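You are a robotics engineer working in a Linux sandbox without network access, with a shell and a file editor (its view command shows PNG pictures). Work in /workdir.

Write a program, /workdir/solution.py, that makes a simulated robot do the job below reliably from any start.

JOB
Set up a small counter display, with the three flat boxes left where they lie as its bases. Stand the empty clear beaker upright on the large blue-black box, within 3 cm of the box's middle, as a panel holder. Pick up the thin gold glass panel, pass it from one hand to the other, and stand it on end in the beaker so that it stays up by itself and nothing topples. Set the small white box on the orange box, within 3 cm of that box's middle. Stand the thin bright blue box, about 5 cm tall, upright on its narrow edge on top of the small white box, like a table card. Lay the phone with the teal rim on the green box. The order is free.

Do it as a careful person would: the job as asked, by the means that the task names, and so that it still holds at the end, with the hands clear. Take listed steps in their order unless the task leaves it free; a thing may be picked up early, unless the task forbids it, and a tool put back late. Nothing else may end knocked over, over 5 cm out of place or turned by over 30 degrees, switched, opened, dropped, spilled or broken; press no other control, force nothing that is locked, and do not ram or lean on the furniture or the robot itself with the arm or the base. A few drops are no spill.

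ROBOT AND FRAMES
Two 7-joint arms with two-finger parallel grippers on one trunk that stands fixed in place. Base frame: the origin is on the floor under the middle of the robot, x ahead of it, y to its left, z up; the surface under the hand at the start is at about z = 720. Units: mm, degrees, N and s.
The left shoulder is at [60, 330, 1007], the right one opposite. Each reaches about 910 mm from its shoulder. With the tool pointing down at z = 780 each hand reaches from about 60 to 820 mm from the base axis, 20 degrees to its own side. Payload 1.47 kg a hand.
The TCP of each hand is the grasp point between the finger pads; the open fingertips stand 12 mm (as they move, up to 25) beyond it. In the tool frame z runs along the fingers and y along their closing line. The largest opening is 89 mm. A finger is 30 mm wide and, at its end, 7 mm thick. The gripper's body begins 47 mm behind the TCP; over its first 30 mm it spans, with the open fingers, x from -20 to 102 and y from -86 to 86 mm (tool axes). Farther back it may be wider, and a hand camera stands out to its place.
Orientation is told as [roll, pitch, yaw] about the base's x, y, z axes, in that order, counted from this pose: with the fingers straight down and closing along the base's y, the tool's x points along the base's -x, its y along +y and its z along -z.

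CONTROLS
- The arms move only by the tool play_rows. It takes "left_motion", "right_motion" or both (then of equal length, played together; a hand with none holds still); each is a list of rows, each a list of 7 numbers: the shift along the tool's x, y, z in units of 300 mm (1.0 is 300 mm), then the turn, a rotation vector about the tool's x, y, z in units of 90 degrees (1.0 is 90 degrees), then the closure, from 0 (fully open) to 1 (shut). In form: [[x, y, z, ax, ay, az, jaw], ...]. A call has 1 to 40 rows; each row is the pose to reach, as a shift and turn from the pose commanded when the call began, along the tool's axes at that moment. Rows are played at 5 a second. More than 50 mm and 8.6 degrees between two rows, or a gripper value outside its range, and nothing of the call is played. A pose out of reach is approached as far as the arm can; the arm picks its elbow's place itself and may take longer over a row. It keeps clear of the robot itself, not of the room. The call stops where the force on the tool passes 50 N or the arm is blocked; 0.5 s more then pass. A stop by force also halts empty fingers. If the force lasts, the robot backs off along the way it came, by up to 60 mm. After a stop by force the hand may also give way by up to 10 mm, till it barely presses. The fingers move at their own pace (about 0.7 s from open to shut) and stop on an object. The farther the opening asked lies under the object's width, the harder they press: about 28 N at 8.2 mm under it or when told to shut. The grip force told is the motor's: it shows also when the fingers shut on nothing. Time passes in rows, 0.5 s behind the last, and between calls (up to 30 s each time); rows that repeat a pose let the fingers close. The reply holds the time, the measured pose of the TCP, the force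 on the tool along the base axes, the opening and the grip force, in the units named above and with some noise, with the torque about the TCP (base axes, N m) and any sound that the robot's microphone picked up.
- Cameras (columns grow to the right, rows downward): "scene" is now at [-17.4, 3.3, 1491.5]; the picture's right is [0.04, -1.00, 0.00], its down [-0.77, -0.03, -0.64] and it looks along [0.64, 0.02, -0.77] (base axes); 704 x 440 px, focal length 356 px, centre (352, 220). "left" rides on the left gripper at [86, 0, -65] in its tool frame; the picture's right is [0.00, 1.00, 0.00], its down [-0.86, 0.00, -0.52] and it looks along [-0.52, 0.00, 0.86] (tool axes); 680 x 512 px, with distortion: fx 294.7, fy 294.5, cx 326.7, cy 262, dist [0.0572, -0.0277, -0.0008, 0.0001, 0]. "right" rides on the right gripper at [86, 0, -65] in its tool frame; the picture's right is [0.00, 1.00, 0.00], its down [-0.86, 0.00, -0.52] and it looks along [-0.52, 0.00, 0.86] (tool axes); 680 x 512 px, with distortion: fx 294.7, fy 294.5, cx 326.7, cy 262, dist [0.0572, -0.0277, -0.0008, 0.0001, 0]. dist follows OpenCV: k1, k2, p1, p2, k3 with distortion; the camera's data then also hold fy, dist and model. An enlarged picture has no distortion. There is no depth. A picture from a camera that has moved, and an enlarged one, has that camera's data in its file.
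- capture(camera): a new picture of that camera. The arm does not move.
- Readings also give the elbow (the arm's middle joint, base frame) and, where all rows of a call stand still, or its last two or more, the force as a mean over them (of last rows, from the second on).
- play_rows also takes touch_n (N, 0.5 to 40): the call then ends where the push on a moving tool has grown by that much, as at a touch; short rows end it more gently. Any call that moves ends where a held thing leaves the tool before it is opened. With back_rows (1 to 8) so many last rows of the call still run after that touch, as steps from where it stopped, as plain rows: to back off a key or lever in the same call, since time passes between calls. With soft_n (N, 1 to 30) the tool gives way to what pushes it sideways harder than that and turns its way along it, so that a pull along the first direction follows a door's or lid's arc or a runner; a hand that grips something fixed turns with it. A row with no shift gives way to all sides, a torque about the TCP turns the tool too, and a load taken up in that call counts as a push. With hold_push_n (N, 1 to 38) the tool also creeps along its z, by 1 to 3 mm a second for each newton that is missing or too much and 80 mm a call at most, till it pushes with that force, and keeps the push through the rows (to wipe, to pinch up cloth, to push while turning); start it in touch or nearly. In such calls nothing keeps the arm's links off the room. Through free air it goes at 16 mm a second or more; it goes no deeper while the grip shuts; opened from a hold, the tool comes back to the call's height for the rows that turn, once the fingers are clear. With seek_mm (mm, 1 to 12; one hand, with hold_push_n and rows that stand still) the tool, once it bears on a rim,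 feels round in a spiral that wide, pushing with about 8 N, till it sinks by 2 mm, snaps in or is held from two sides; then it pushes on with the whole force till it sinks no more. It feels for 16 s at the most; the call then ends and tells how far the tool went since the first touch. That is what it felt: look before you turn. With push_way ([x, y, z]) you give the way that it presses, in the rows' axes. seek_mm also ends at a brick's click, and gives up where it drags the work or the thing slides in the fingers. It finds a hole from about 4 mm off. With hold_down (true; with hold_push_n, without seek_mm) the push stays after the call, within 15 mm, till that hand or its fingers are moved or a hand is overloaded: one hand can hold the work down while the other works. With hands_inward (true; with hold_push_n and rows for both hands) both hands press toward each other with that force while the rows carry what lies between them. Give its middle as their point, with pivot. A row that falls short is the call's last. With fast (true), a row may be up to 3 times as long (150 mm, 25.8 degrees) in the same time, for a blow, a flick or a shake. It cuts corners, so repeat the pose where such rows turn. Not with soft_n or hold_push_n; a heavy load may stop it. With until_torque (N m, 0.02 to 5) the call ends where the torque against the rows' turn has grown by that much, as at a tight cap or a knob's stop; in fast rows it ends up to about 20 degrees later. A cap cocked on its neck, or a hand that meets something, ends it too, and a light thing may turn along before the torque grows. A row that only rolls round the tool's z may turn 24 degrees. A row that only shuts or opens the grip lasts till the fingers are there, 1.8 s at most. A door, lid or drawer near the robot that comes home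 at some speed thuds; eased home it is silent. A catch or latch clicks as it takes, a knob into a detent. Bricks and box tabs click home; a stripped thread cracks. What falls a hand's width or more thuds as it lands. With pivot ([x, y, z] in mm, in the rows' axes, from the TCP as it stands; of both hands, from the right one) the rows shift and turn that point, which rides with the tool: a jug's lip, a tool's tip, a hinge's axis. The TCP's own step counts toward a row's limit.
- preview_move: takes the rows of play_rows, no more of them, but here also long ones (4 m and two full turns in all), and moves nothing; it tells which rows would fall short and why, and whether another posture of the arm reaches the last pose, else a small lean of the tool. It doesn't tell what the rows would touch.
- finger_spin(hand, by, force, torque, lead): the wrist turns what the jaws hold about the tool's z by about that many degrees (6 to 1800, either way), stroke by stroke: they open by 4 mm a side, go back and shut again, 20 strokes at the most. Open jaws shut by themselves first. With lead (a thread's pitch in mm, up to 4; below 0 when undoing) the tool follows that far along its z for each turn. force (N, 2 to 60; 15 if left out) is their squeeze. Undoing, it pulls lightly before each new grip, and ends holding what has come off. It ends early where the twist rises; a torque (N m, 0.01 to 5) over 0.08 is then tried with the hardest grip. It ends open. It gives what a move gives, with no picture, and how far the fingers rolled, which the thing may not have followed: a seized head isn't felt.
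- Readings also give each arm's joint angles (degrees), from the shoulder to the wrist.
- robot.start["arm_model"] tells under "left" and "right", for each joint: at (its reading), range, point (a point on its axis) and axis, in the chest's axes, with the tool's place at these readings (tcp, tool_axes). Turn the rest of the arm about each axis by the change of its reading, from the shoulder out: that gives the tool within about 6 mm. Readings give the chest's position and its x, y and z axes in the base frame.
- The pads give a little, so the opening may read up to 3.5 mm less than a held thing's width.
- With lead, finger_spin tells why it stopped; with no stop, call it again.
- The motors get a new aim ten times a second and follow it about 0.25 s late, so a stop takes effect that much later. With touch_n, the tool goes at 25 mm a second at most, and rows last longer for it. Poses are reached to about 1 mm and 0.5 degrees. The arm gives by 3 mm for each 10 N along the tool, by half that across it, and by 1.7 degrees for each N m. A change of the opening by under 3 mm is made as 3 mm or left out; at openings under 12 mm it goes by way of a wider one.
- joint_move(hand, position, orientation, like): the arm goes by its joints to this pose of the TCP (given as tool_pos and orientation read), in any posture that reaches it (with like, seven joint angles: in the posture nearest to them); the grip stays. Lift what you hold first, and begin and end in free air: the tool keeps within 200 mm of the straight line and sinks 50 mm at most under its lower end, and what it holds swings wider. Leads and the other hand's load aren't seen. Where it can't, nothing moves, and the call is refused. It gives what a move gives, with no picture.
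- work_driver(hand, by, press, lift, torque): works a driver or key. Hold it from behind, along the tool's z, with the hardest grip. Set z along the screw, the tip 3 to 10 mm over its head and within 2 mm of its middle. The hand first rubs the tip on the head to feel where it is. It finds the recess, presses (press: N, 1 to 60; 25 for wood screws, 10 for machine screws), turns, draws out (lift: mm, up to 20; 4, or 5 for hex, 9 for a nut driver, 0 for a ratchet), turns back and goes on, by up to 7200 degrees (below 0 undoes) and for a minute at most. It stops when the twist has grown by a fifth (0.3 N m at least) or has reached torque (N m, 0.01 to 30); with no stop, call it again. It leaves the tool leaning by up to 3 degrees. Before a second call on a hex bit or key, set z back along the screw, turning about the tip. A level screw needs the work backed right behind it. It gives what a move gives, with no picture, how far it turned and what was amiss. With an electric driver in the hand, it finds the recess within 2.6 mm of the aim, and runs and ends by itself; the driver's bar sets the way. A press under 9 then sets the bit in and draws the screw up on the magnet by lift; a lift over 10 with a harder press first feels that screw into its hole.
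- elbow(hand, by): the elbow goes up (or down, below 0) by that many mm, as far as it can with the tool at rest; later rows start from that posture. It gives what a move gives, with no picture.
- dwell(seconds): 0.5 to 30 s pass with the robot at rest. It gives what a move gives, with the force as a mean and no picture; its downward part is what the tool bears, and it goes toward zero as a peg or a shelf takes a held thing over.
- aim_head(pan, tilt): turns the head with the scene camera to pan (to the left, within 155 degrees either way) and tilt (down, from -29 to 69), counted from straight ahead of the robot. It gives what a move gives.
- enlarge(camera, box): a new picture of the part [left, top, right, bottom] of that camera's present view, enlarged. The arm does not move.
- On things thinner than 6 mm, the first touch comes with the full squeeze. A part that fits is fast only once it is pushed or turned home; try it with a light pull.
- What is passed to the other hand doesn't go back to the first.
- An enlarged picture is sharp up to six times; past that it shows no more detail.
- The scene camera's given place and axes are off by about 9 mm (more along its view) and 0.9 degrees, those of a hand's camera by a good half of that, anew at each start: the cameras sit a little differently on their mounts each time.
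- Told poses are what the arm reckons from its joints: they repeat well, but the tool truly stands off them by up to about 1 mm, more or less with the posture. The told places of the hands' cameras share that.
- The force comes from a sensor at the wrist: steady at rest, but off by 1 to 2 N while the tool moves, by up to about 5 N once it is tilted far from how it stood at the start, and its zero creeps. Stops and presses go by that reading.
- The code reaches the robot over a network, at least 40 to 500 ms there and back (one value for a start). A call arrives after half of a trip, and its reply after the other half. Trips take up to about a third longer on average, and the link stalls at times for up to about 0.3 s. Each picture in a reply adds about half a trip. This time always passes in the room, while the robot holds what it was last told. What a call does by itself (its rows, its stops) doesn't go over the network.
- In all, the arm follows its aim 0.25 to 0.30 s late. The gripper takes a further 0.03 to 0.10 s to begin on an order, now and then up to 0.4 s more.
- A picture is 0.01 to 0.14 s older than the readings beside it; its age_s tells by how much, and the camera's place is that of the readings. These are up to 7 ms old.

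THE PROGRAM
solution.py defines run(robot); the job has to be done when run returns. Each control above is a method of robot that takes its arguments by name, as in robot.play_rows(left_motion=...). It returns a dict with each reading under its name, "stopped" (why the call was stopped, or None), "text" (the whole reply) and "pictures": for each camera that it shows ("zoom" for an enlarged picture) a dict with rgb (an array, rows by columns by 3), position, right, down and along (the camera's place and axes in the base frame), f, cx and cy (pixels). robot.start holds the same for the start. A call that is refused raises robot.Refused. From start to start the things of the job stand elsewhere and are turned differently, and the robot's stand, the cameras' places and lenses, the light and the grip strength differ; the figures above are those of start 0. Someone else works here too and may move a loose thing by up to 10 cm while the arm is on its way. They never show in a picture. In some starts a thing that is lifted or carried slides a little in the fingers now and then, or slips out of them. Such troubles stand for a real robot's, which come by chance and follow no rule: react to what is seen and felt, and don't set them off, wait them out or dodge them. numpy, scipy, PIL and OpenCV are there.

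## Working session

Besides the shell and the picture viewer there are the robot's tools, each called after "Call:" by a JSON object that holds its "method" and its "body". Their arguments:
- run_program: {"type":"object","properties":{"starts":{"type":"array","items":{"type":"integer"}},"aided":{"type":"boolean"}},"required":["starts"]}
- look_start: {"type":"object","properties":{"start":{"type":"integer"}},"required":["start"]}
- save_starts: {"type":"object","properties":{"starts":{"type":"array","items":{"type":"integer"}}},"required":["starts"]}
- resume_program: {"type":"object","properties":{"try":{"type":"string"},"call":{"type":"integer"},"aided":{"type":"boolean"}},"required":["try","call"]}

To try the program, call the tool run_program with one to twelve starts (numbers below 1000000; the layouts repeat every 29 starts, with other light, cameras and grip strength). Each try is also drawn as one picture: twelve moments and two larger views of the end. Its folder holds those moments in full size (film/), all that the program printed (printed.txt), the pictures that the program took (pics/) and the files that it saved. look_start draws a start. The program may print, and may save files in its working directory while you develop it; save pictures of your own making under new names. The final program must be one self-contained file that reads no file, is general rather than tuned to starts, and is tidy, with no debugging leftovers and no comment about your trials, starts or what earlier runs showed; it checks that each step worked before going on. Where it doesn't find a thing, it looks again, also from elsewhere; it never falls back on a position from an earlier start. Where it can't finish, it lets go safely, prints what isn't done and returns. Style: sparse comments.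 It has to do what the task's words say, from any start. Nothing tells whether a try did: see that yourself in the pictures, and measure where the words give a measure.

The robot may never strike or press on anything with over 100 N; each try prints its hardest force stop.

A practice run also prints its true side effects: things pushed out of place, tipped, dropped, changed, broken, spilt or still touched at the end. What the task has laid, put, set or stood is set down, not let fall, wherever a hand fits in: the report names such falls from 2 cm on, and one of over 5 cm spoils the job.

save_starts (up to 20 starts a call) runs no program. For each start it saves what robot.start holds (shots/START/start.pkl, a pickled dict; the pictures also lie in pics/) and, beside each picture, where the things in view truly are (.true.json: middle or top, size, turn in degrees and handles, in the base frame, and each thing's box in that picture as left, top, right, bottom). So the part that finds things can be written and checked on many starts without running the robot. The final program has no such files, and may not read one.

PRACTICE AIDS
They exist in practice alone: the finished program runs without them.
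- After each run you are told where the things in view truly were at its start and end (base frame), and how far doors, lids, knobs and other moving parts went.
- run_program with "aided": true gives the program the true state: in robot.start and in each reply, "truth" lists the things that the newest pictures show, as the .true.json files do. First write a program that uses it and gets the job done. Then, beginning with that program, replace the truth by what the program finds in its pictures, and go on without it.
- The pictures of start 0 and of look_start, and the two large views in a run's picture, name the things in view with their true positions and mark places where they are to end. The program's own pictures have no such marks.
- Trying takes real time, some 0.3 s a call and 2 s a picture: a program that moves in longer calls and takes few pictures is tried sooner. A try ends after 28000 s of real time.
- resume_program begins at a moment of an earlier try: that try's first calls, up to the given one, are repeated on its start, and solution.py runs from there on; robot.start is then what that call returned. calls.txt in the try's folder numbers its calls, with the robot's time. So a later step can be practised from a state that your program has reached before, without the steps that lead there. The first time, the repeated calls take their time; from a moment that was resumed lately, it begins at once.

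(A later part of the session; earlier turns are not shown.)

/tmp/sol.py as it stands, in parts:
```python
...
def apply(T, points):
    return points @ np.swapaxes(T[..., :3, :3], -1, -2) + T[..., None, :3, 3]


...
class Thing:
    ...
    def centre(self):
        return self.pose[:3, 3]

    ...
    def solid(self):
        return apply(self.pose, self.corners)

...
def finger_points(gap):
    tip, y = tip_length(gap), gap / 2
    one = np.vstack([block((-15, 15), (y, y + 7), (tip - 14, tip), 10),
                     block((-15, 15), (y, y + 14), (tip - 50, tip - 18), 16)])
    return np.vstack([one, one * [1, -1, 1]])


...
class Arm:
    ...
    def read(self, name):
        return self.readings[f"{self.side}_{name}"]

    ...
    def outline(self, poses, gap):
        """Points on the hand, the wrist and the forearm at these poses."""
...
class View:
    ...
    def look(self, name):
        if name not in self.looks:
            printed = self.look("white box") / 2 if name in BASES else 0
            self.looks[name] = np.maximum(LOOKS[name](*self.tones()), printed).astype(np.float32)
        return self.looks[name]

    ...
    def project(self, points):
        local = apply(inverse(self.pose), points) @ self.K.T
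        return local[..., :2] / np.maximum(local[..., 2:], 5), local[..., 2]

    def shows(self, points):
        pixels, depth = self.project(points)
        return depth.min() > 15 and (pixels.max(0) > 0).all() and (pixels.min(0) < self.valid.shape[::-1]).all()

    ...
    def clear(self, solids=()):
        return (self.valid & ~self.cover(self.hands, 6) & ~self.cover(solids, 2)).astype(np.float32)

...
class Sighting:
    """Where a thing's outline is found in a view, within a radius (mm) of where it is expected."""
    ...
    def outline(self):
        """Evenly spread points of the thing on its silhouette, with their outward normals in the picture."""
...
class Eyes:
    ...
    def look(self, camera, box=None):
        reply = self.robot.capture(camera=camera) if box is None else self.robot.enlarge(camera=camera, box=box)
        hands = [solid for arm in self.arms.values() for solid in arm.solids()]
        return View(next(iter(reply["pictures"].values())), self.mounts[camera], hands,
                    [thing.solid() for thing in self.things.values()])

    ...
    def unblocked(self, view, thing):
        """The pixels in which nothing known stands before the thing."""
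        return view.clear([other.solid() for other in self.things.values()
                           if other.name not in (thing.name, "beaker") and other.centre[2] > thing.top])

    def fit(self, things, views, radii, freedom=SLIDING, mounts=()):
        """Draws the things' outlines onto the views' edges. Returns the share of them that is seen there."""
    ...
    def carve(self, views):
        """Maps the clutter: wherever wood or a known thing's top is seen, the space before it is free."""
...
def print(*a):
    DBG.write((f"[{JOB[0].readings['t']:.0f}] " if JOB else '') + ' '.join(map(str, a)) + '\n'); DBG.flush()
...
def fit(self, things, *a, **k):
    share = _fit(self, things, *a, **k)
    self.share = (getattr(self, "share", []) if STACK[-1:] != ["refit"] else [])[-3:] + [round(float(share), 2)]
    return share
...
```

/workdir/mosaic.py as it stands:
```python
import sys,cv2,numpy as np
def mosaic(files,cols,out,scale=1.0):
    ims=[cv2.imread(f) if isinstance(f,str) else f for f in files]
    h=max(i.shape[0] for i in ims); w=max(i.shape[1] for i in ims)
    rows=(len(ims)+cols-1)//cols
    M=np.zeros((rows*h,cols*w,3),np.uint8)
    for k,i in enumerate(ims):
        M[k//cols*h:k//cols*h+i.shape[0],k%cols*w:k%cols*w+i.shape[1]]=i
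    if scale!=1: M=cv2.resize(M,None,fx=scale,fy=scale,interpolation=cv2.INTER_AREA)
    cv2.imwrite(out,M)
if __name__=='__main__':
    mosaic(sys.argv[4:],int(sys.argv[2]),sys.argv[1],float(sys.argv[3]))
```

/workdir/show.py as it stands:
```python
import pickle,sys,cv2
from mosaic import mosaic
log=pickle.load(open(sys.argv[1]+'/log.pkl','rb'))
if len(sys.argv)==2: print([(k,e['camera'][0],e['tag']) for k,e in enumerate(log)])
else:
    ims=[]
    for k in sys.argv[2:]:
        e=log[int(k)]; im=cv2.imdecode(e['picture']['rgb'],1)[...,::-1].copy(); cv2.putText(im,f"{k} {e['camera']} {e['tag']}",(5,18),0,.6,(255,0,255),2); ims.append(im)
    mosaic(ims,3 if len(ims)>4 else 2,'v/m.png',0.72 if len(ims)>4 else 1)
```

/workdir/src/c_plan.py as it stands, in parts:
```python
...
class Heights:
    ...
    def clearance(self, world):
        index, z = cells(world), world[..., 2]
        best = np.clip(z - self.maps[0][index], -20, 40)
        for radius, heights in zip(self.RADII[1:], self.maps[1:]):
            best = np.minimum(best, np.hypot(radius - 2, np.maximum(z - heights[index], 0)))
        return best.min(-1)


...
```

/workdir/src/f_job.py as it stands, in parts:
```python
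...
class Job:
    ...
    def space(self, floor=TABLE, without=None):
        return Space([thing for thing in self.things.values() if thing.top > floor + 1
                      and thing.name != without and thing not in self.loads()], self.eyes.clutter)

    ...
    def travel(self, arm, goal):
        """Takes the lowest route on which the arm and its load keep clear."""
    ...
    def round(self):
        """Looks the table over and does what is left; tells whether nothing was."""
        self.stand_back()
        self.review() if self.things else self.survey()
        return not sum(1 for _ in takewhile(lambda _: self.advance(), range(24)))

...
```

View /workdir/v/m.png

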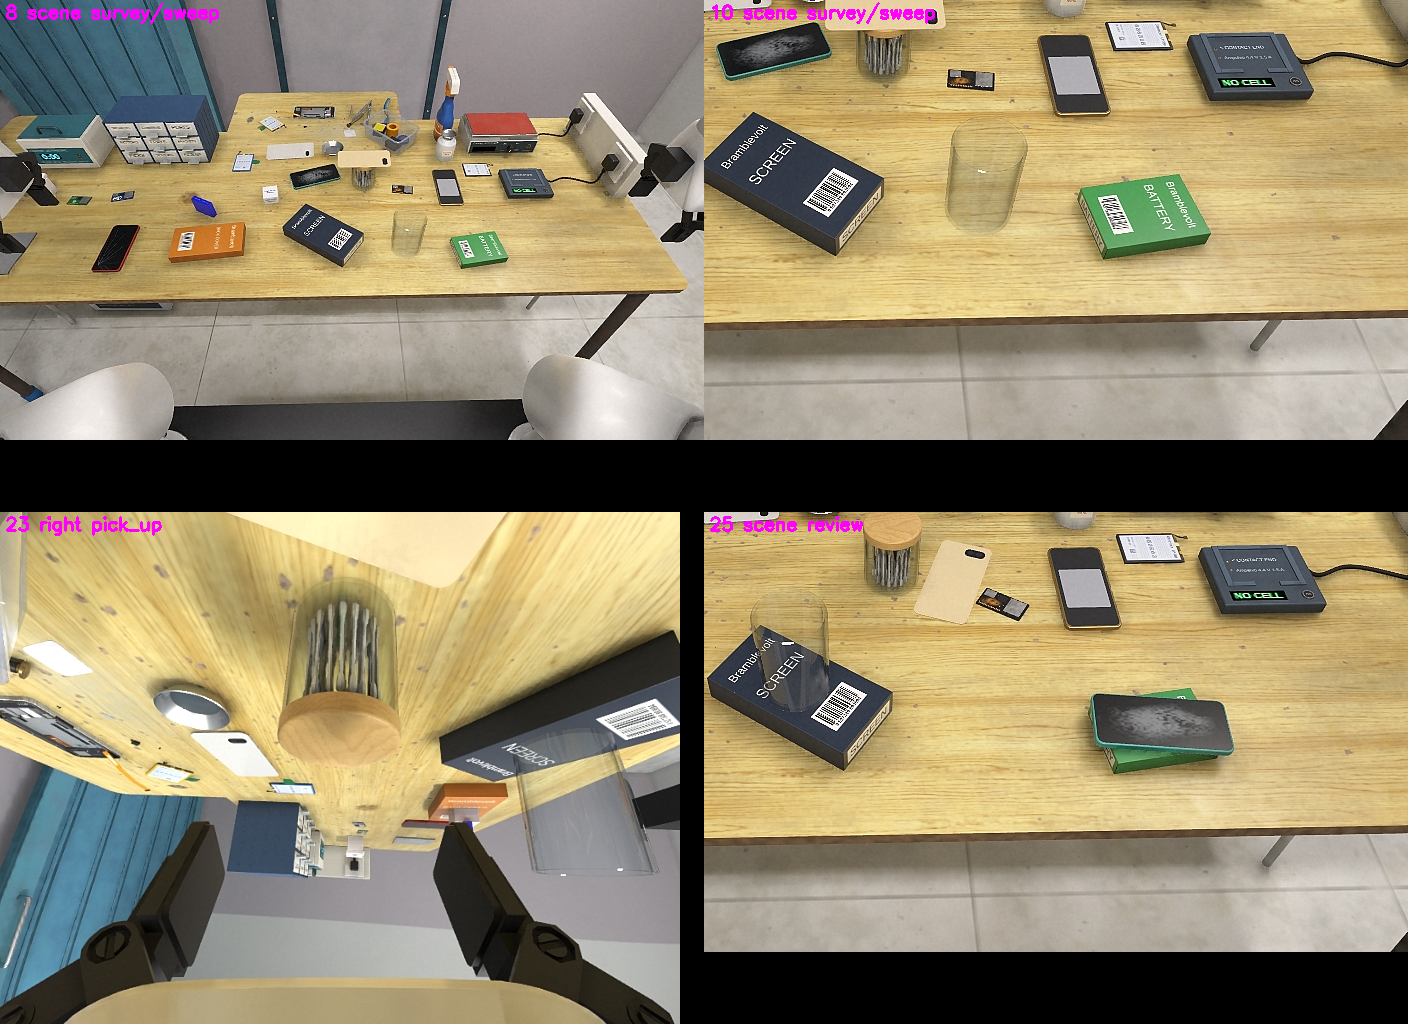

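```bash
cd /workdir; sed -n '55,70p' runs/014_start7/dbg.txt | cut -c1-220; python3 show.py runs/014_start24 24 25 26 27; cp v/m.png v/m2.png;  python3 show.py runs/014_start7 14 15 16; ls runs/014_start7/film; sed -n '/pick_up.*panel/,/pass_panel/p' runs/014_start24/dbg.txt | head -12 | cut -c1-220; grep -h "travel right" runs/014_start24/dbg.txt | sed -n '7,10p' | cut -c1-200
```

```text
[112]  > pick_up (call 51 pic 14) phone left own 5.1 lean 46
[117]   < travel right [360.1, -500.6, 1049.9] [-0.2, -0.1, 90.3] gap 88.8 grip 0.1 F [-0.5, 0.0, 0.0] span 395 J [8, -31, -30, 128, -15, 80, 75]  
[117]     joint_move right 
[125]   < travel left [804.4, 112.7, 813.9] [-0.4, 46.0, 107.5] gap 88.8 grip 0.1 F [0.8, 0.6, 1.1] span 619 J [-5, 66, 24, 56, 30, 46, -89]  
[125]   < track True phone [809.8, 100.8, 724.0] yaw 17 tilt 0 ERR [0.8, 2.8, 0.0] share [0.86, 0.05, 0.0, 0.87] 
[129]   < feel False left [805.4, 114.7, 744.5] [-0.3, 46.0, 106.5] gap 88.8 grip 0.0 F [0.7, 0.8, 1.3] span 630 J [-4, 76, 24, 49, 29, 45, -92]  
[131]   < feel True left [805.9, 115.0, 738.6] [0.3, 45.8, 107.5] gap 88.8 grip 0.1 F [0.4, 0.4, 2.1] span 631 J [-3, 77, 24, 48, 29, 45, -92] stopped in row 7 (left hand): the force on the tool changed by as much 
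[135]   < set_opening left 62 gap 71.3 grip 22.6 F [0.2, 0.8, 1.3] 
[137]  > set_down (call 61 pic 15) phone left
[142]     elbow left 
[143]   < travel left [518.1, -318.7, 806.3] [-0.1, 45.8, 83.2] gap 70.8 grip 23.1 F [-0.1, 1.0, -0.4] span 607 J [38, 64, 21, 62, 34, 31, -80]  
[143]       truth panel ([774.0, -132.0, 721.0], 160.0, 0) [720.0, 722.0]
[143]       truth phone ([516.0, -336.0, 784.0], -6.0, 5) [773.0, 794.0]
[143]       truth black circuit board ([729.0, -191.0, 721.0], 57.0, 0) [720.0, 723.0]
[143]   < track False green box [516.7, -333.8, 731.0] yaw 9 tilt 0 ERR [-2.3, -0.8, 0.0] share [0.0, 0.87, 0.09, 0.19] 
[146]    < feel False left [518.4, -320.0, 771.9] [-0.1, 46.4, 83.7] gap 70.8 grip 23.1 F [0.3, 0.9, 0.5] span 611 J [37, 68, 23, 61, 35, 28, -83]  
00_0s.png
01_21s.png
02_43s.png
03_60s.png
04_89s.png
05_108s.png
06_125s.png
07_151s.png
08_178s.png
09_214s.png
10_252s.png
11_295s.png
[160]  > pick_up (call 84 pic 24) panel right own 0.8 lean 20
[168]   < travel left [358.9, 500.1, 1050.5] [0.1, 0.1, -89.8] gap 88.5 grip 0.1 F [0.5, -0.3, -0.4] span 395 J [-21, -27, -7, 128, -3, 78, 64]  
[172]   < travel right [730.1, -92.7, 889.8] [0.1, -19.8, 89.9] gap 88.8 grip 0.0 F [0.1, 0.4, 0.4] span 622 J [5, 52, 17, 56, 6, 67, 103]  
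[172]   < track True panel [731.1, -47.3, 815.9] yaw 0 tilt 0 ERR [1.1, 2.7, -0.1] share [1.0, 0.35, 0.4, 1.0] 
[175]   < feel False right [730.5, -89.7, 819.0] [-0.1, -19.8, 90.1] gap 88.8 grip 0.1 F [-0.4, 0.7, -0.1] span 614 J [5, 57, 16, 61, 6, 59, 101]  
[182]   < set_opening right 62 gap 70.8 grip 19.4 F [-0.3, 0.5, 0.1] 
[184]  > pass_panel (call 91 pic 25) panel right
[172]   < travel right [730.1, -92.7, 889.8] [0.1, -19.8, 89.9] gap 88.8 grip 0.0 F [0.1, 0.4, 0.4] span 622 J [5, 52, 17, 56, 6, 67, 103]  
[187]   < travel right [553.9, 38.5, 860.8] [-0.5, -50.0, 110.3] gap 70.8 grip 21.0 F [-0.4, 0.6, -0.7] span 513 J [-10, 43, 41, 97, 32, 50, 71]  
[217]   < travel right [359.8, -500.1, 1051.3] [0.2, 0.1, 89.9] gap 70.8 grip 19.7 F [0.0, 0.3, 0.1] span 397 J [-52, -28, 18, 128, 8, 79, 52]  
[224]   < travel right [554.3, 38.1, 860.6] [0.1, -50.1, 109.6] gap 70.8 grip 20.8 F [-0.7, -0.1, -0.9] span 514 J [4, 38, 23, 96, 45, 56, 63]  
```

View /workdir/v/m.png

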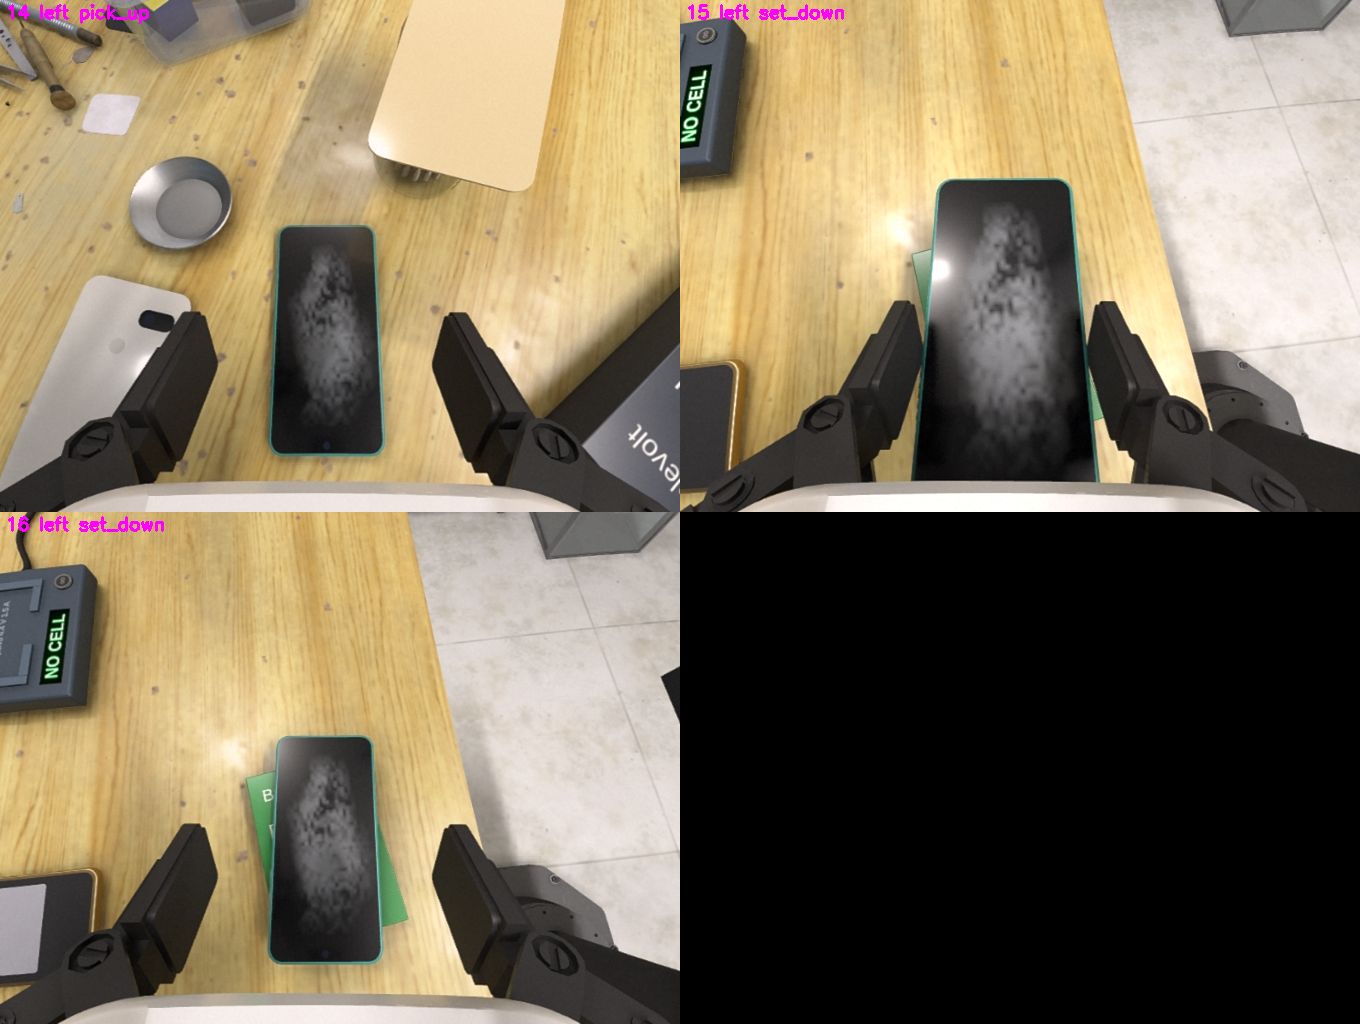

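View /workdir/v/m2.png

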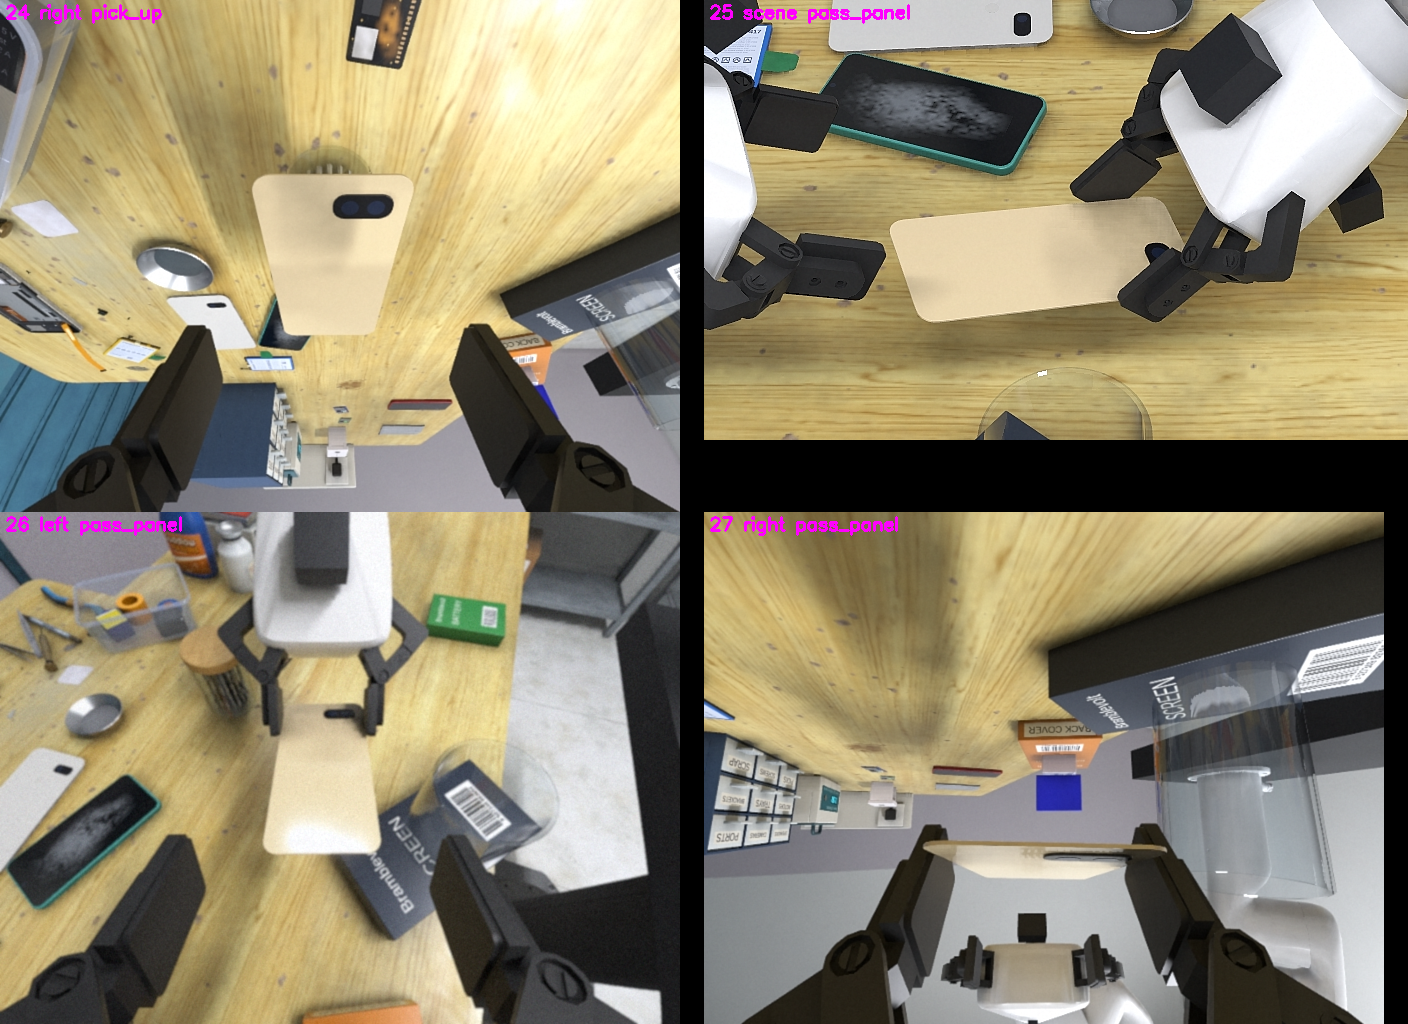

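```bash
cd /workdir; cat > rh.py <<'E'
"""Replay helpers for the new logs."""
import pickle,glob,time,sys
for f in ('a_geom','b_arm','c_plan','d_view','e_eyes','f_job'): exec(open(f'src/{f}.py').read())
from mosaic import mosaic
cv2.setNumThreads(1)
TRUE = {"screen box": "dark box", "back cover box": "orange box", "battery box": "green box", "wipes box": "white box",
        "blue flux box": "blue box", "teal phone": "phone", "gold glass back": "panel", "clear water beaker": "beaker"}
class FakeRobot:
    def capture(s,**k):
        p=dict(s.e['picture']); p['rgb']=cv2.imdecode(p['rgb'],1); return {'pictures':{'a':p}}
def load(r): return pickle.load(open(r+'/log.pkl','rb'))
def job_at(log,k):
    e=log[k]; f=FakeRobot(); f.start=dict(e['readings']); J=Job(f)
    for n,(p,s) in e['things'].items(): J.things[n]=Thing(n,p.copy(),s)
    for n,m in e['mounts'].items(): J.eyes.mounts[n][:]=m
    for s,(n,ih) in e['loads'].items(): J.arms[s].load=J.things[n]; J.arms[s].in_hand=ih
    return J
def view(J,e):
    J.readings.update(e['readings']); J.robot.e=e; v=J.eyes.look(e['camera']); v.entry=e; return v
def truth(e): return {TRUE.get(t['name'],t['name']):t for t in e['truth'] or []}
def survey_views(J,log): return [view(J,e) for e in log if e['tag'].startswith('survey') and (e['camera']!='scene' or e['box'])]
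def draw(view,sightings,scale=1):
    im=np.clip(view.rgb,0,255).astype(np.uint8)[...,::-1].copy(); m=view.clear()<.5; im[m]//=2; im[m,0]+=60
    im=cv2.resize(im,None,fx=scale,fy=scale,interpolation=cv2.INTER_CUBIC)
    for s in sightings:
        if s.view is not view: continue
        px=view.project(apply(s.thing.pose,s.points))[0]
        for p,q,w,v in zip(px,s.targets,s.weights,s.visible):
            cv2.circle(im,tuple(np.round((p+.5)*scale-.5).astype(int)),1,(255,0,255) if v else (255,255,0),-1)
            if w>.3: cv2.circle(im,tuple(np.round((q+.5)*scale-.5).astype(int)),1,(0,0,255),-1)
    return im
def sight(J,v,t,r=3): return draw(v,[Sighting(v,t,r,J.eyes.unblocked(v,t))] if v.shows(t.solid()) else [])
E
cat > t7.py <<'E'
exec(open('rh.py').read())
log=load('runs/014_start7'); J=job_at(log,15); a=J.arms['left']; goal=a.pose
J.eyes.carve(survey_views(J,log)); J.readings.update(log[15]['readings'])
J.readings['left_tool_pos']=[805.9,115,795]; J.readings['left_orientation']=[0.3,45.8,107.5]; J.readings['left_joint angles']=[0]*6+[-90]
def move(path,pace):
    sp=J.space()
    for T in path:
        print(T[:3,3].round(),'phone',sp.known.clearance(apply(T@a.in_hand,a.load.skin)).round(1),'hand',sp.known.clearance(np.vstack([a.outline(T[None],71)[0],apply(T,finger_points(71))])).round(1))
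a.move=move; a.raise_elbow=lambda:0
J.travel(a,goal)
E
python3 t7.py | head -22; sed -n '56,67p' runs/014_start17/dbg.txt | cut -c1-200;  sed -n '34,39p' runs/014_start11/dbg.txt | cut -c1-200
cat > t8.py <<'E'
exec(open('rh.py').read())
ims=[]
for r,k in (('11',11),('24',13),('28',13),('17',14)):
    log=load('runs/014_start'+r); J=job_at(log,k); v=view(J,log[k]); t=J.things['beaker' if r!='17' else 'phone']
    print(r,log[k]['tag'],J.eyes.fit([t],[v],(8,5,3)),t.centre.round(1),truth(log[k])[t.name]['centre']); ims.append(sight(J,v,t))
mosaic(ims,2,'v/m.png',1)
E
python3 t8.py
```

```text
[796. 100. 795.] phone -20.0 hand 40.0
[786.  85. 796.] phone -20.0 hand 30.0
[776.  70. 796.] phone -20.0 hand 10.0
[766.  55. 797.] phone -20.0 hand 6.0
[756.  40. 797.] phone -20.0 hand 2.0
[746.  25. 797.] phone -20.0 hand -20.0
[736.  10. 798.] phone -20.0 hand -20.0
[727.  -5. 798.] phone -20.0 hand -20.0
[717. -20. 799.] phone -20.0 hand -20.0
[707. -35. 799.] phone -20.0 hand -20.0
[697. -50. 799.] phone -20.0 hand -20.0
[687. -64. 800.] phone 6.0 hand 1.4
[677. -79. 800.] phone 30.0 hand 2.6
[667. -94. 800.] phone 40.0 hand 9.7
[ 657. -109.  801.] phone 40.0 hand 19.7
[ 647. -124.  801.] phone 40.0 hand 30.1
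[ 637. -139.  802.] phone 40.0 hand 31.3
[ 627. -154.  802.] phone 40.0 hand 40.0
[ 617. -169.  802.] phone 40.0 hand 40.0
[ 607. -184.  803.] phone 40.0 hand 40.0
[ 597. -199.  803.] phone 40.0 hand 40.0
[ 588. -214.  804.] phone 39.0 hand 40.0
[112]  < plan phone cost 1.8 left 
[112]  > pick_up (call 52 pic 14) phone left own 0.8 lean 20
[121]   < travel right [360.2, -500.1, 1050.0] [0.2, 0.1, 89.9] gap 88.8 grip 0.0 F [-0.1, -0.2, -0.2] span 396 J [-33, -26, 3, 128, 1, 78, 60]  
[125]   < travel left [735.1, 254.9, 814.1] [-0.1, 20.1, -107.5] gap 88.8 grip 0.1 F [-0.1, 0.5, 0.5] span 594 J [5, 51, 12, 69, -33, 63, 101]  
[125]   < track True phone [734.3, 252.7, 724.0] yaw 163 tilt 0 ERR [0.3, 0.7, 0.0] share [0.44, 0.0, 0.0, 0.95] 
[129]   < feel False left [735.5, 254.8, 743.4] [0.4, 20.2, -107.4] gap 88.8 grip 0.1 F [0.0, 0.2, 0.5] span 592 J [5, 57, 11, 70, -36, 56, 105]  
[132]   < feel True left [734.9, 254.6, 736.5] [0.0, 20.1, -107.2] gap 88.8 grip 0.1 F [-0.5, 0.0, 0.6] span 594 J [5, 58, 11, 69, -36, 56, 105] stopped in row 8 (left hand): the force on the tool cha
[135]   < set_opening left 62 gap 62.0 grip 0.1 F [0.6, -0.3, 2.3] 
[135]     !! left [734.8, 253.7, 744.3] [0.0, 20.1, -107.2] gap 62.0 grip 0.1 F [0.6, -0.3, 2.3] span 593 J [5, 58, 11, 69, -36, 57, 104] 
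[135]     !! right [360.0, -500.1, 1049.9] [0.2, 0.1, 90.1] gap 88.8 grip 0.1 F [0.0, 0.0, -0.3] span 396 J [-33, -26, 3, 128, 1, 78, 59] 
[135] Setback: the grip on the phone failed
[137]  < set_opening left 82 gap 82.0 grip 0.0 F [0.2, 0.1, 0.0] 
[70]   < travel left [490.8, -98.8, 879.8] [0.0, 0.1, -90.2] gap 88.7 grip 0.0 F [0.2, 0.2, 0.4] span 545 J [17, 37, 37, 88, -24, 64, 149]  
[70]       truth beaker ([394.0, -118.0, 778.0], 85.0, 0) [720.0, 835.0]
[70]   < track False beaker [490.0, -99.6, 777.5] yaw 0 tilt 0 ERR [96.0, 18.4, -0.5] share [0.15, 0.46, 0.18, 0.14] 
[70]     !! left [490.8, -98.8, 879.8] [0.0, 0.1, -90.2] gap 88.7 grip 0.0 F [0.2, 0.2, 0.4] span 545 J [17, 37, 37, 88, -24, 64, 149] 
[70]     !! right [359.6, -500.4, 1049.6] [-0.1, 0.1, 90.0] gap 88.7 grip 0.0 F [-0.1, -0.2, 0.0] span 395 J [-30, -26, 0, 129, 0, 78, 60] 
[70] Setback: the beaker is not where it was
11 pick_up 0.14276046233923254 [487.7 -88.6 777.5] [394.0, -118.0, 778.0]
24 set_down 0.375 [423.5  66.7 812.5] [420.0, 68.0, 813.0]
28 set_down 0.3750187257520195 [478.7 -55.7 812.5] [478.0, -56.0, 813.0]
17 pick_up 0.95 [734.3 252.7 724. ] [734.0, 252.0, 724.0]
```

View /workdir/v/m.png

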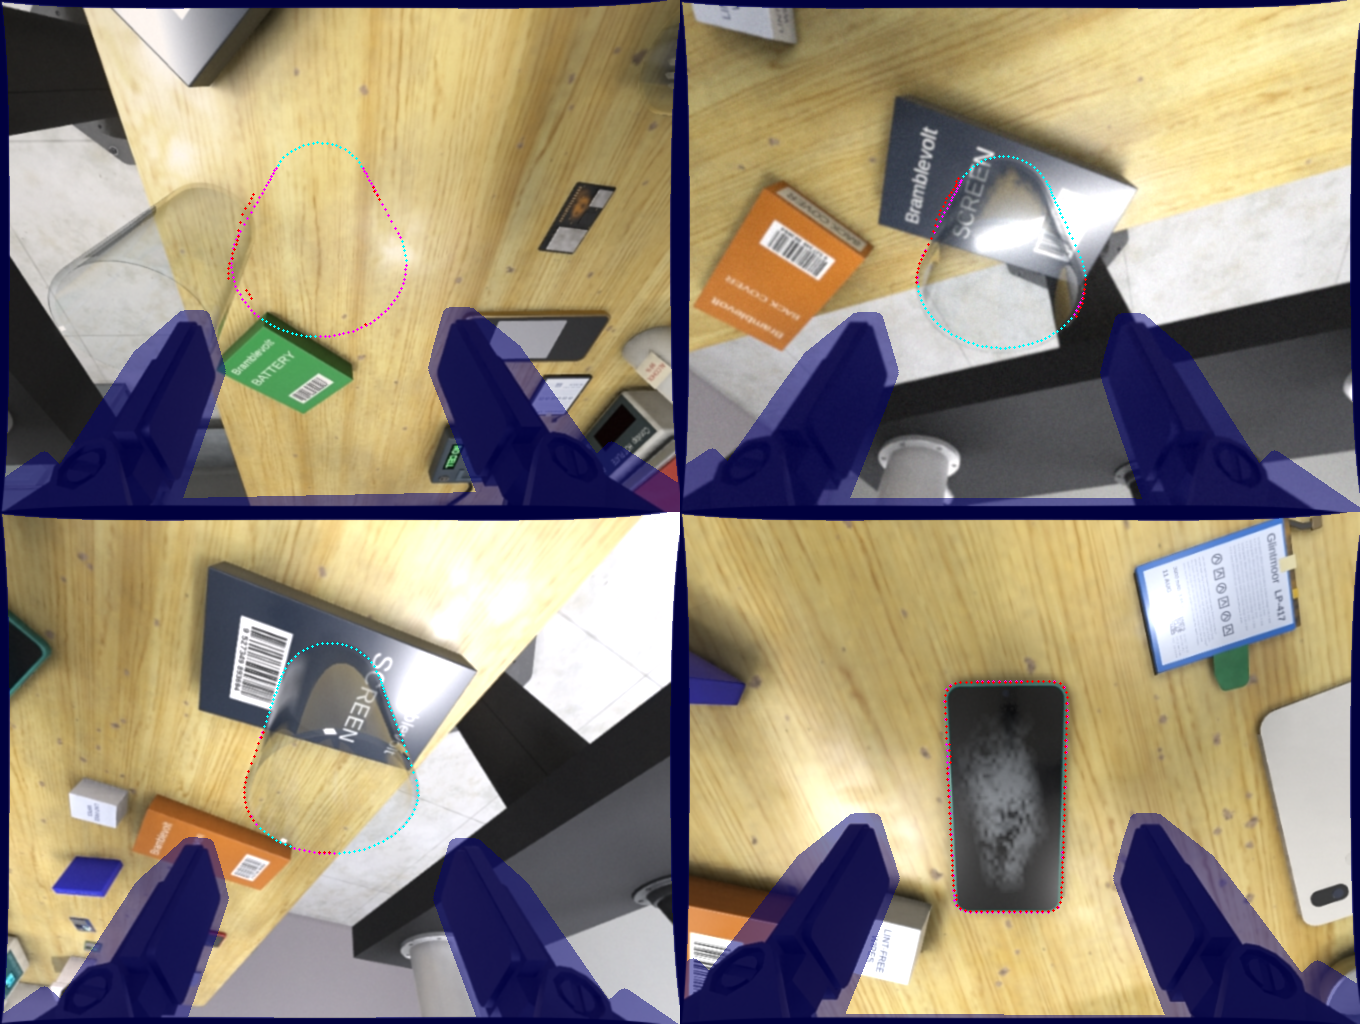

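```bash
cd /workdir; sed -n '68,95p' runs/014_start17/dbg.txt | grep -v "travel\|joint" | cut -c1-200; echo; grep -h "above goal" runs/014*/dbg.txt | awk '{printf "%s ", $NF}'; echo; grep -h "refit" runs/014*/dbg.txt | cut -c1-200 | sed 's/.*ERR/ERR/' | head -34; grep -h "let_go.*panel" runs/014*/dbg.txt | cut -c1-100
```

```text
[139]  > review (call 63 pic 15) 
[143]       truth phone ([719.0, 170.0, 724.0], -17.0, 0) [720.0, 728.0]
[143]   < track True panel [781.2, -49.6, 816.3] yaw -0 tilt 0 ERR [1.2, 0.4, 0.3] share [1.0, 0.67, 0.21, 1.0] 
[143]   < track True blue box [582.1, 389.1, 745.0] yaw 42 tilt 0 ERR [0.1, 1.1, 0.0] share [0.21, 1.0, 0.94, 0.94] 
[143]   < track True white box [632.0, 193.8, 733.0] yaw 57 tilt 0 ERR [0.0, 0.8, 0.0] share [0.32, 0.91, 0.34, 0.95] 
[143]   < track True phone [719.8, 170.3, 724.0] yaw 163 tilt 0 ERR [0.8, 0.3, 0.0] share [1.0, 0.46, 0.0, 0.35] 
[143]   < track True beaker [509.0, 6.7, 812.5] yaw 62 tilt 0 ERR [-0.0, 0.7, -0.5] share [0.35, 0.74, 0.15, 0.73] 
[143]   < track True orange box [478.7, 233.2, 732.5] yaw 60 tilt 0 ERR [-0.3, 1.2, 0.5] share [0.73, 0.93, 0.18, 0.92] 
[143]   < track True green box [527.5, -255.8, 731.0] yaw 84 tilt 0 ERR [-0.5, 0.2, 0.0] share [0.18, 0.92, 1.0, 1.0] 
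[143]  < review [] cpu 1.9
[143]  < plan phone cost 6.0 left 
[143]  > pick_up (call 68 pic 19) phone left own 1.6 lean 20
[150]   < track True phone [719.2, 169.9, 724.0] yaw 163 tilt 0 ERR [0.2, -0.1, 0.0] share [1.0, 0.07, 0.01, 1.0] 
[154]   < feel False left [716.9, 160.4, 742.9] [0.0, 20.1, -107.3] gap 88.8 grip 0.0 F [0.0, 0.5, 0.0] span 604 J [12, 61, 15, 64, -38, 63, 112]  
[156]   < feel True left [716.6, 160.0, 736.4] [0.0, 20.0, -107.3] gap 88.8 grip 0.0 F [-0.5, 0.2, 0.9] span 604 J [12, 61, 15, 64, -38, 62, 112] stopped in row 6 (left hand): the force on the tool ch
[160]   < set_opening left 62 gap 70.8 grip 27.0 F [-0.1, 0.5, 0.1] 
[162]  > set_down (call 76 pic 20) phone left
[167]       truth phone ([527.0, -256.0, 787.0], -96.0, 0) [783.0, 792.0]
[167]   < track False green box [527.5, -255.8, 731.0] yaw 84 tilt 0 ERR [-0.5, 0.2, 0.0] share [1.0, 0.0, 0.04, 0.0] 
[170]    < feel False left [517.5, -254.4, 769.9] [0.1, 20.1, 173.9] gap 70.8 grip 27.5 F [0.1, 0.1, -1.6] span 612 J [41, 64, 27, 59, -50, 54, 73]  
[173]    < feel True left [517.4, -255.3, 764.1] [0.1, 20.1, 173.9] gap 70.8 grip 27.8 F [-0.3, 0.3, 1.4] span 612 J [41, 65, 27, 59, -50, 54, 73] stopped in row 9 (left hand): the force on the tool c
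[173]   < lower above goal -1.1 
[173]   > let_go (call 80 pic 21) phone [527.7, -256.4, 744.9] yaw 84 tilt 0 ERR [0.7, -0.4, -42.1]
[175]    < set_opening left 89 gap 88.4 grip 0.1 F [0.1, 0.3, 0.3] 
[177]       truth phone ([527.0, -256.0, 746.0], -96.0, 0) [742.0, 750.0]

0.3 2.7 0.2 1.0 1.4 -0.0 -0.0 -0.2 0.2 -0.6 0.8 -0.6 0.4 -0.7 5.3 0.1 0.4 -0.1 -0.2 0.6 -0.7 0.2 -1.1 0.3 -0.8 -0.8 0.7 0.2 0.1 3.6 0.2 -0.3 0.9 0.9 0.6 0.1 0.8 0.3 -0.2 0.0 0.1 0.1 0.6 0.6 9.2 6.3 0.3 -0.8 -0.5 0.9 
ERR [0.6, 0.7, 1.7] share [0.72] in hand [-49.1   0.7  12. ] [170.   -4.  -90.2] 
ERR [1.3, 0.5, -0.2] share [0.94] in hand [-1.  -0.4 68.3] [-90.1  -0.2 -89.1] 
ERR [-2.0, 2.6, 1.6] share [0.72] in hand [42.1  0.3 17.6] [161.1  -3.1  91.7] 
ERR [0.8, 0.2, -0.7] share [0.82] in hand [-0.6 -0.5 71. ] [-91.1   0.3 -89.7] 
ERR [0.7, 1.3, 0.1] share [0.93] in hand [39.5  0.2 19. ] [159.8  -3.8  91.3] 
ERR [0.3, 1.3, 1.2] share [0.96] in hand [ 0.6 -0.5 64.6] [-89.8   0.4 -89.2] 
ERR [-0.8, -0.8, -0.9] share [0.94] in hand [-34.3   3.2  40.2] [134.5  -5.  -89.6] 
ERR [-1.0, 0.7, 0.9] share [0.93] in hand [-2.2  0.4 65.5] [-88.   -0.3 -90.5] 
ERR [-0.1, 0.4, -1.0] share [0.96] in hand [-39.8   1.5  35.8] [141.8  -3.4 -89.2] 
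ERR [0.1, -3.2, -1.7] share [0.68] in hand [-3.1 -1.  68.5] [-89.6   1.1 -84.6] 
ERR [-0.1, 0.0, -1.9] share [0.95] in hand [-42.4   3.5  38.7] [141.8  -4.8 -91.1] 
ERR [-0.2, 0.5, 0.2] share [0.98] in hand [ 0.6 -0.2 65.2] [-89.7   0.2 -89.5] 
ERR [-0.5, 0.0, 0.5] share [0.77] in hand [-44.8  -0.7  12.1] [170.4  -0.7 -89.1] 
ERR [-1.5, -1.0, 1.2] share [0.95] in hand [-3.5 -0.9 67.7] [-86.9   0.4 -89.4] 
ERR [-0.4, -1.4, 1.4] share [0.88] in hand [-3.6 -1.2 67.4] [-87.    0.3 -89.4] 
ERR [2.7, -7.8, 18.9] share [0.37] in hand [-39.6   0.   17.7] [160.   0. -90.] 
ERR [2.7, -7.5, 18.9] share [0.37] in hand [-39.6   0.   17.7] [160.   0. -90.] 
ERR [3.2, -9.2, 23.2] share [0.37] in hand [-39.6   0.   17.7] [160.   0. -90.] 
ERR [3.4, -8.6, 23.1] share [0.39] in hand [-39.6   0.   17.7] [160.   0. -90.] 
ERR [3.2, -9.0, 25.9] share [0.38] in hand [-39.6   0.   17.7] [160.   0. -90.] 
ERR [3.4, -8.3, 23.3] share [0.37] in hand [-39.6   0.   17.7] [160.   0. -90.] 
ERR [-0.1, 1.0, -1.7] share [0.88] in hand [38.2 -0.  10.5] [176.3  -2.2  90. ] 
ERR [1.5, 0.8, -0.8] share [0.9] in hand [ 0.9  1.3 67.8] [-91.   -0.7 -89.9] 
ERR [-1.6, 0.6, 1.2] share [0.7] in hand [-39.9   1.3  11.1] [170.1  -4.  -90.1] 
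ERR [0.4, -0.6, 0.1] share [0.91] in hand [ 0.8  0.5 68. ] [-90.8  -0.8 -89.2] 
ERR [0.6, -0.8, -1.4] share [0.9] in hand [-38.5   2.8  36.4] [141.3  -5.2 -90.2] 
ERR [0.9, -0.3, 2.1] share [0.88] in hand [ 1.5 -1.4 63.2] [-89.6   0.8 -88.8] 
[220]   > let_go (call 105 pic 26) panel [504.0, 11.6, 856.8] yaw -68 tilt 90 ERR [1.0, -1.4, -113.2
[333]   > let_go (call 136 pic 36) panel [427.6, 106.5, 856.2] yaw 173 tilt 90 ERR [1.6, 0.5, -111.8
[274]   > let_go (call 131 pic 34) panel [452.2, 84.2, 857.9] yaw -67 tilt 90 ERR [2.2, 0.2, -114.1]
[233]   > let_go (call 120 pic 29) panel [593.5, 174.7, 857.4] yaw -13 tilt 90 ERR [2.5, 0.7, -114.6
[284]   > let_go (call 129 pic 29) panel [512.6, 34.1, 854.6] yaw -172 tilt 90 ERR [2.6, 1.1, -116.4
[298]   > let_go (call 137 pic 34) panel [510.1, 6.9, 856.6] yaw 49 tilt 90 ERR [0.1, 0.9, -116.4]
[346]   > let_go (call 141 pic 34) panel [417.8, -15.7, 858.2] yaw -68 tilt 90 ERR [-0.2, -0.7, -111
[265]   > let_go (call 113 pic 30) panel [478.5, -54.9, 855.4] yaw -70 tilt 90 ERR [3.5, 0.1, -115.6
[226]   > let_go (call 108 pic 27) panel [492.6, 17.9, 856.8] yaw -66 tilt 90 ERR [0.6, -2.1, -113.2
[253]   > let_go (call 106 pic 26) panel [486.4, 95.7, 858.9] yaw 37 tilt 90 ERR [0.4, -0.3, -113.1]
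```

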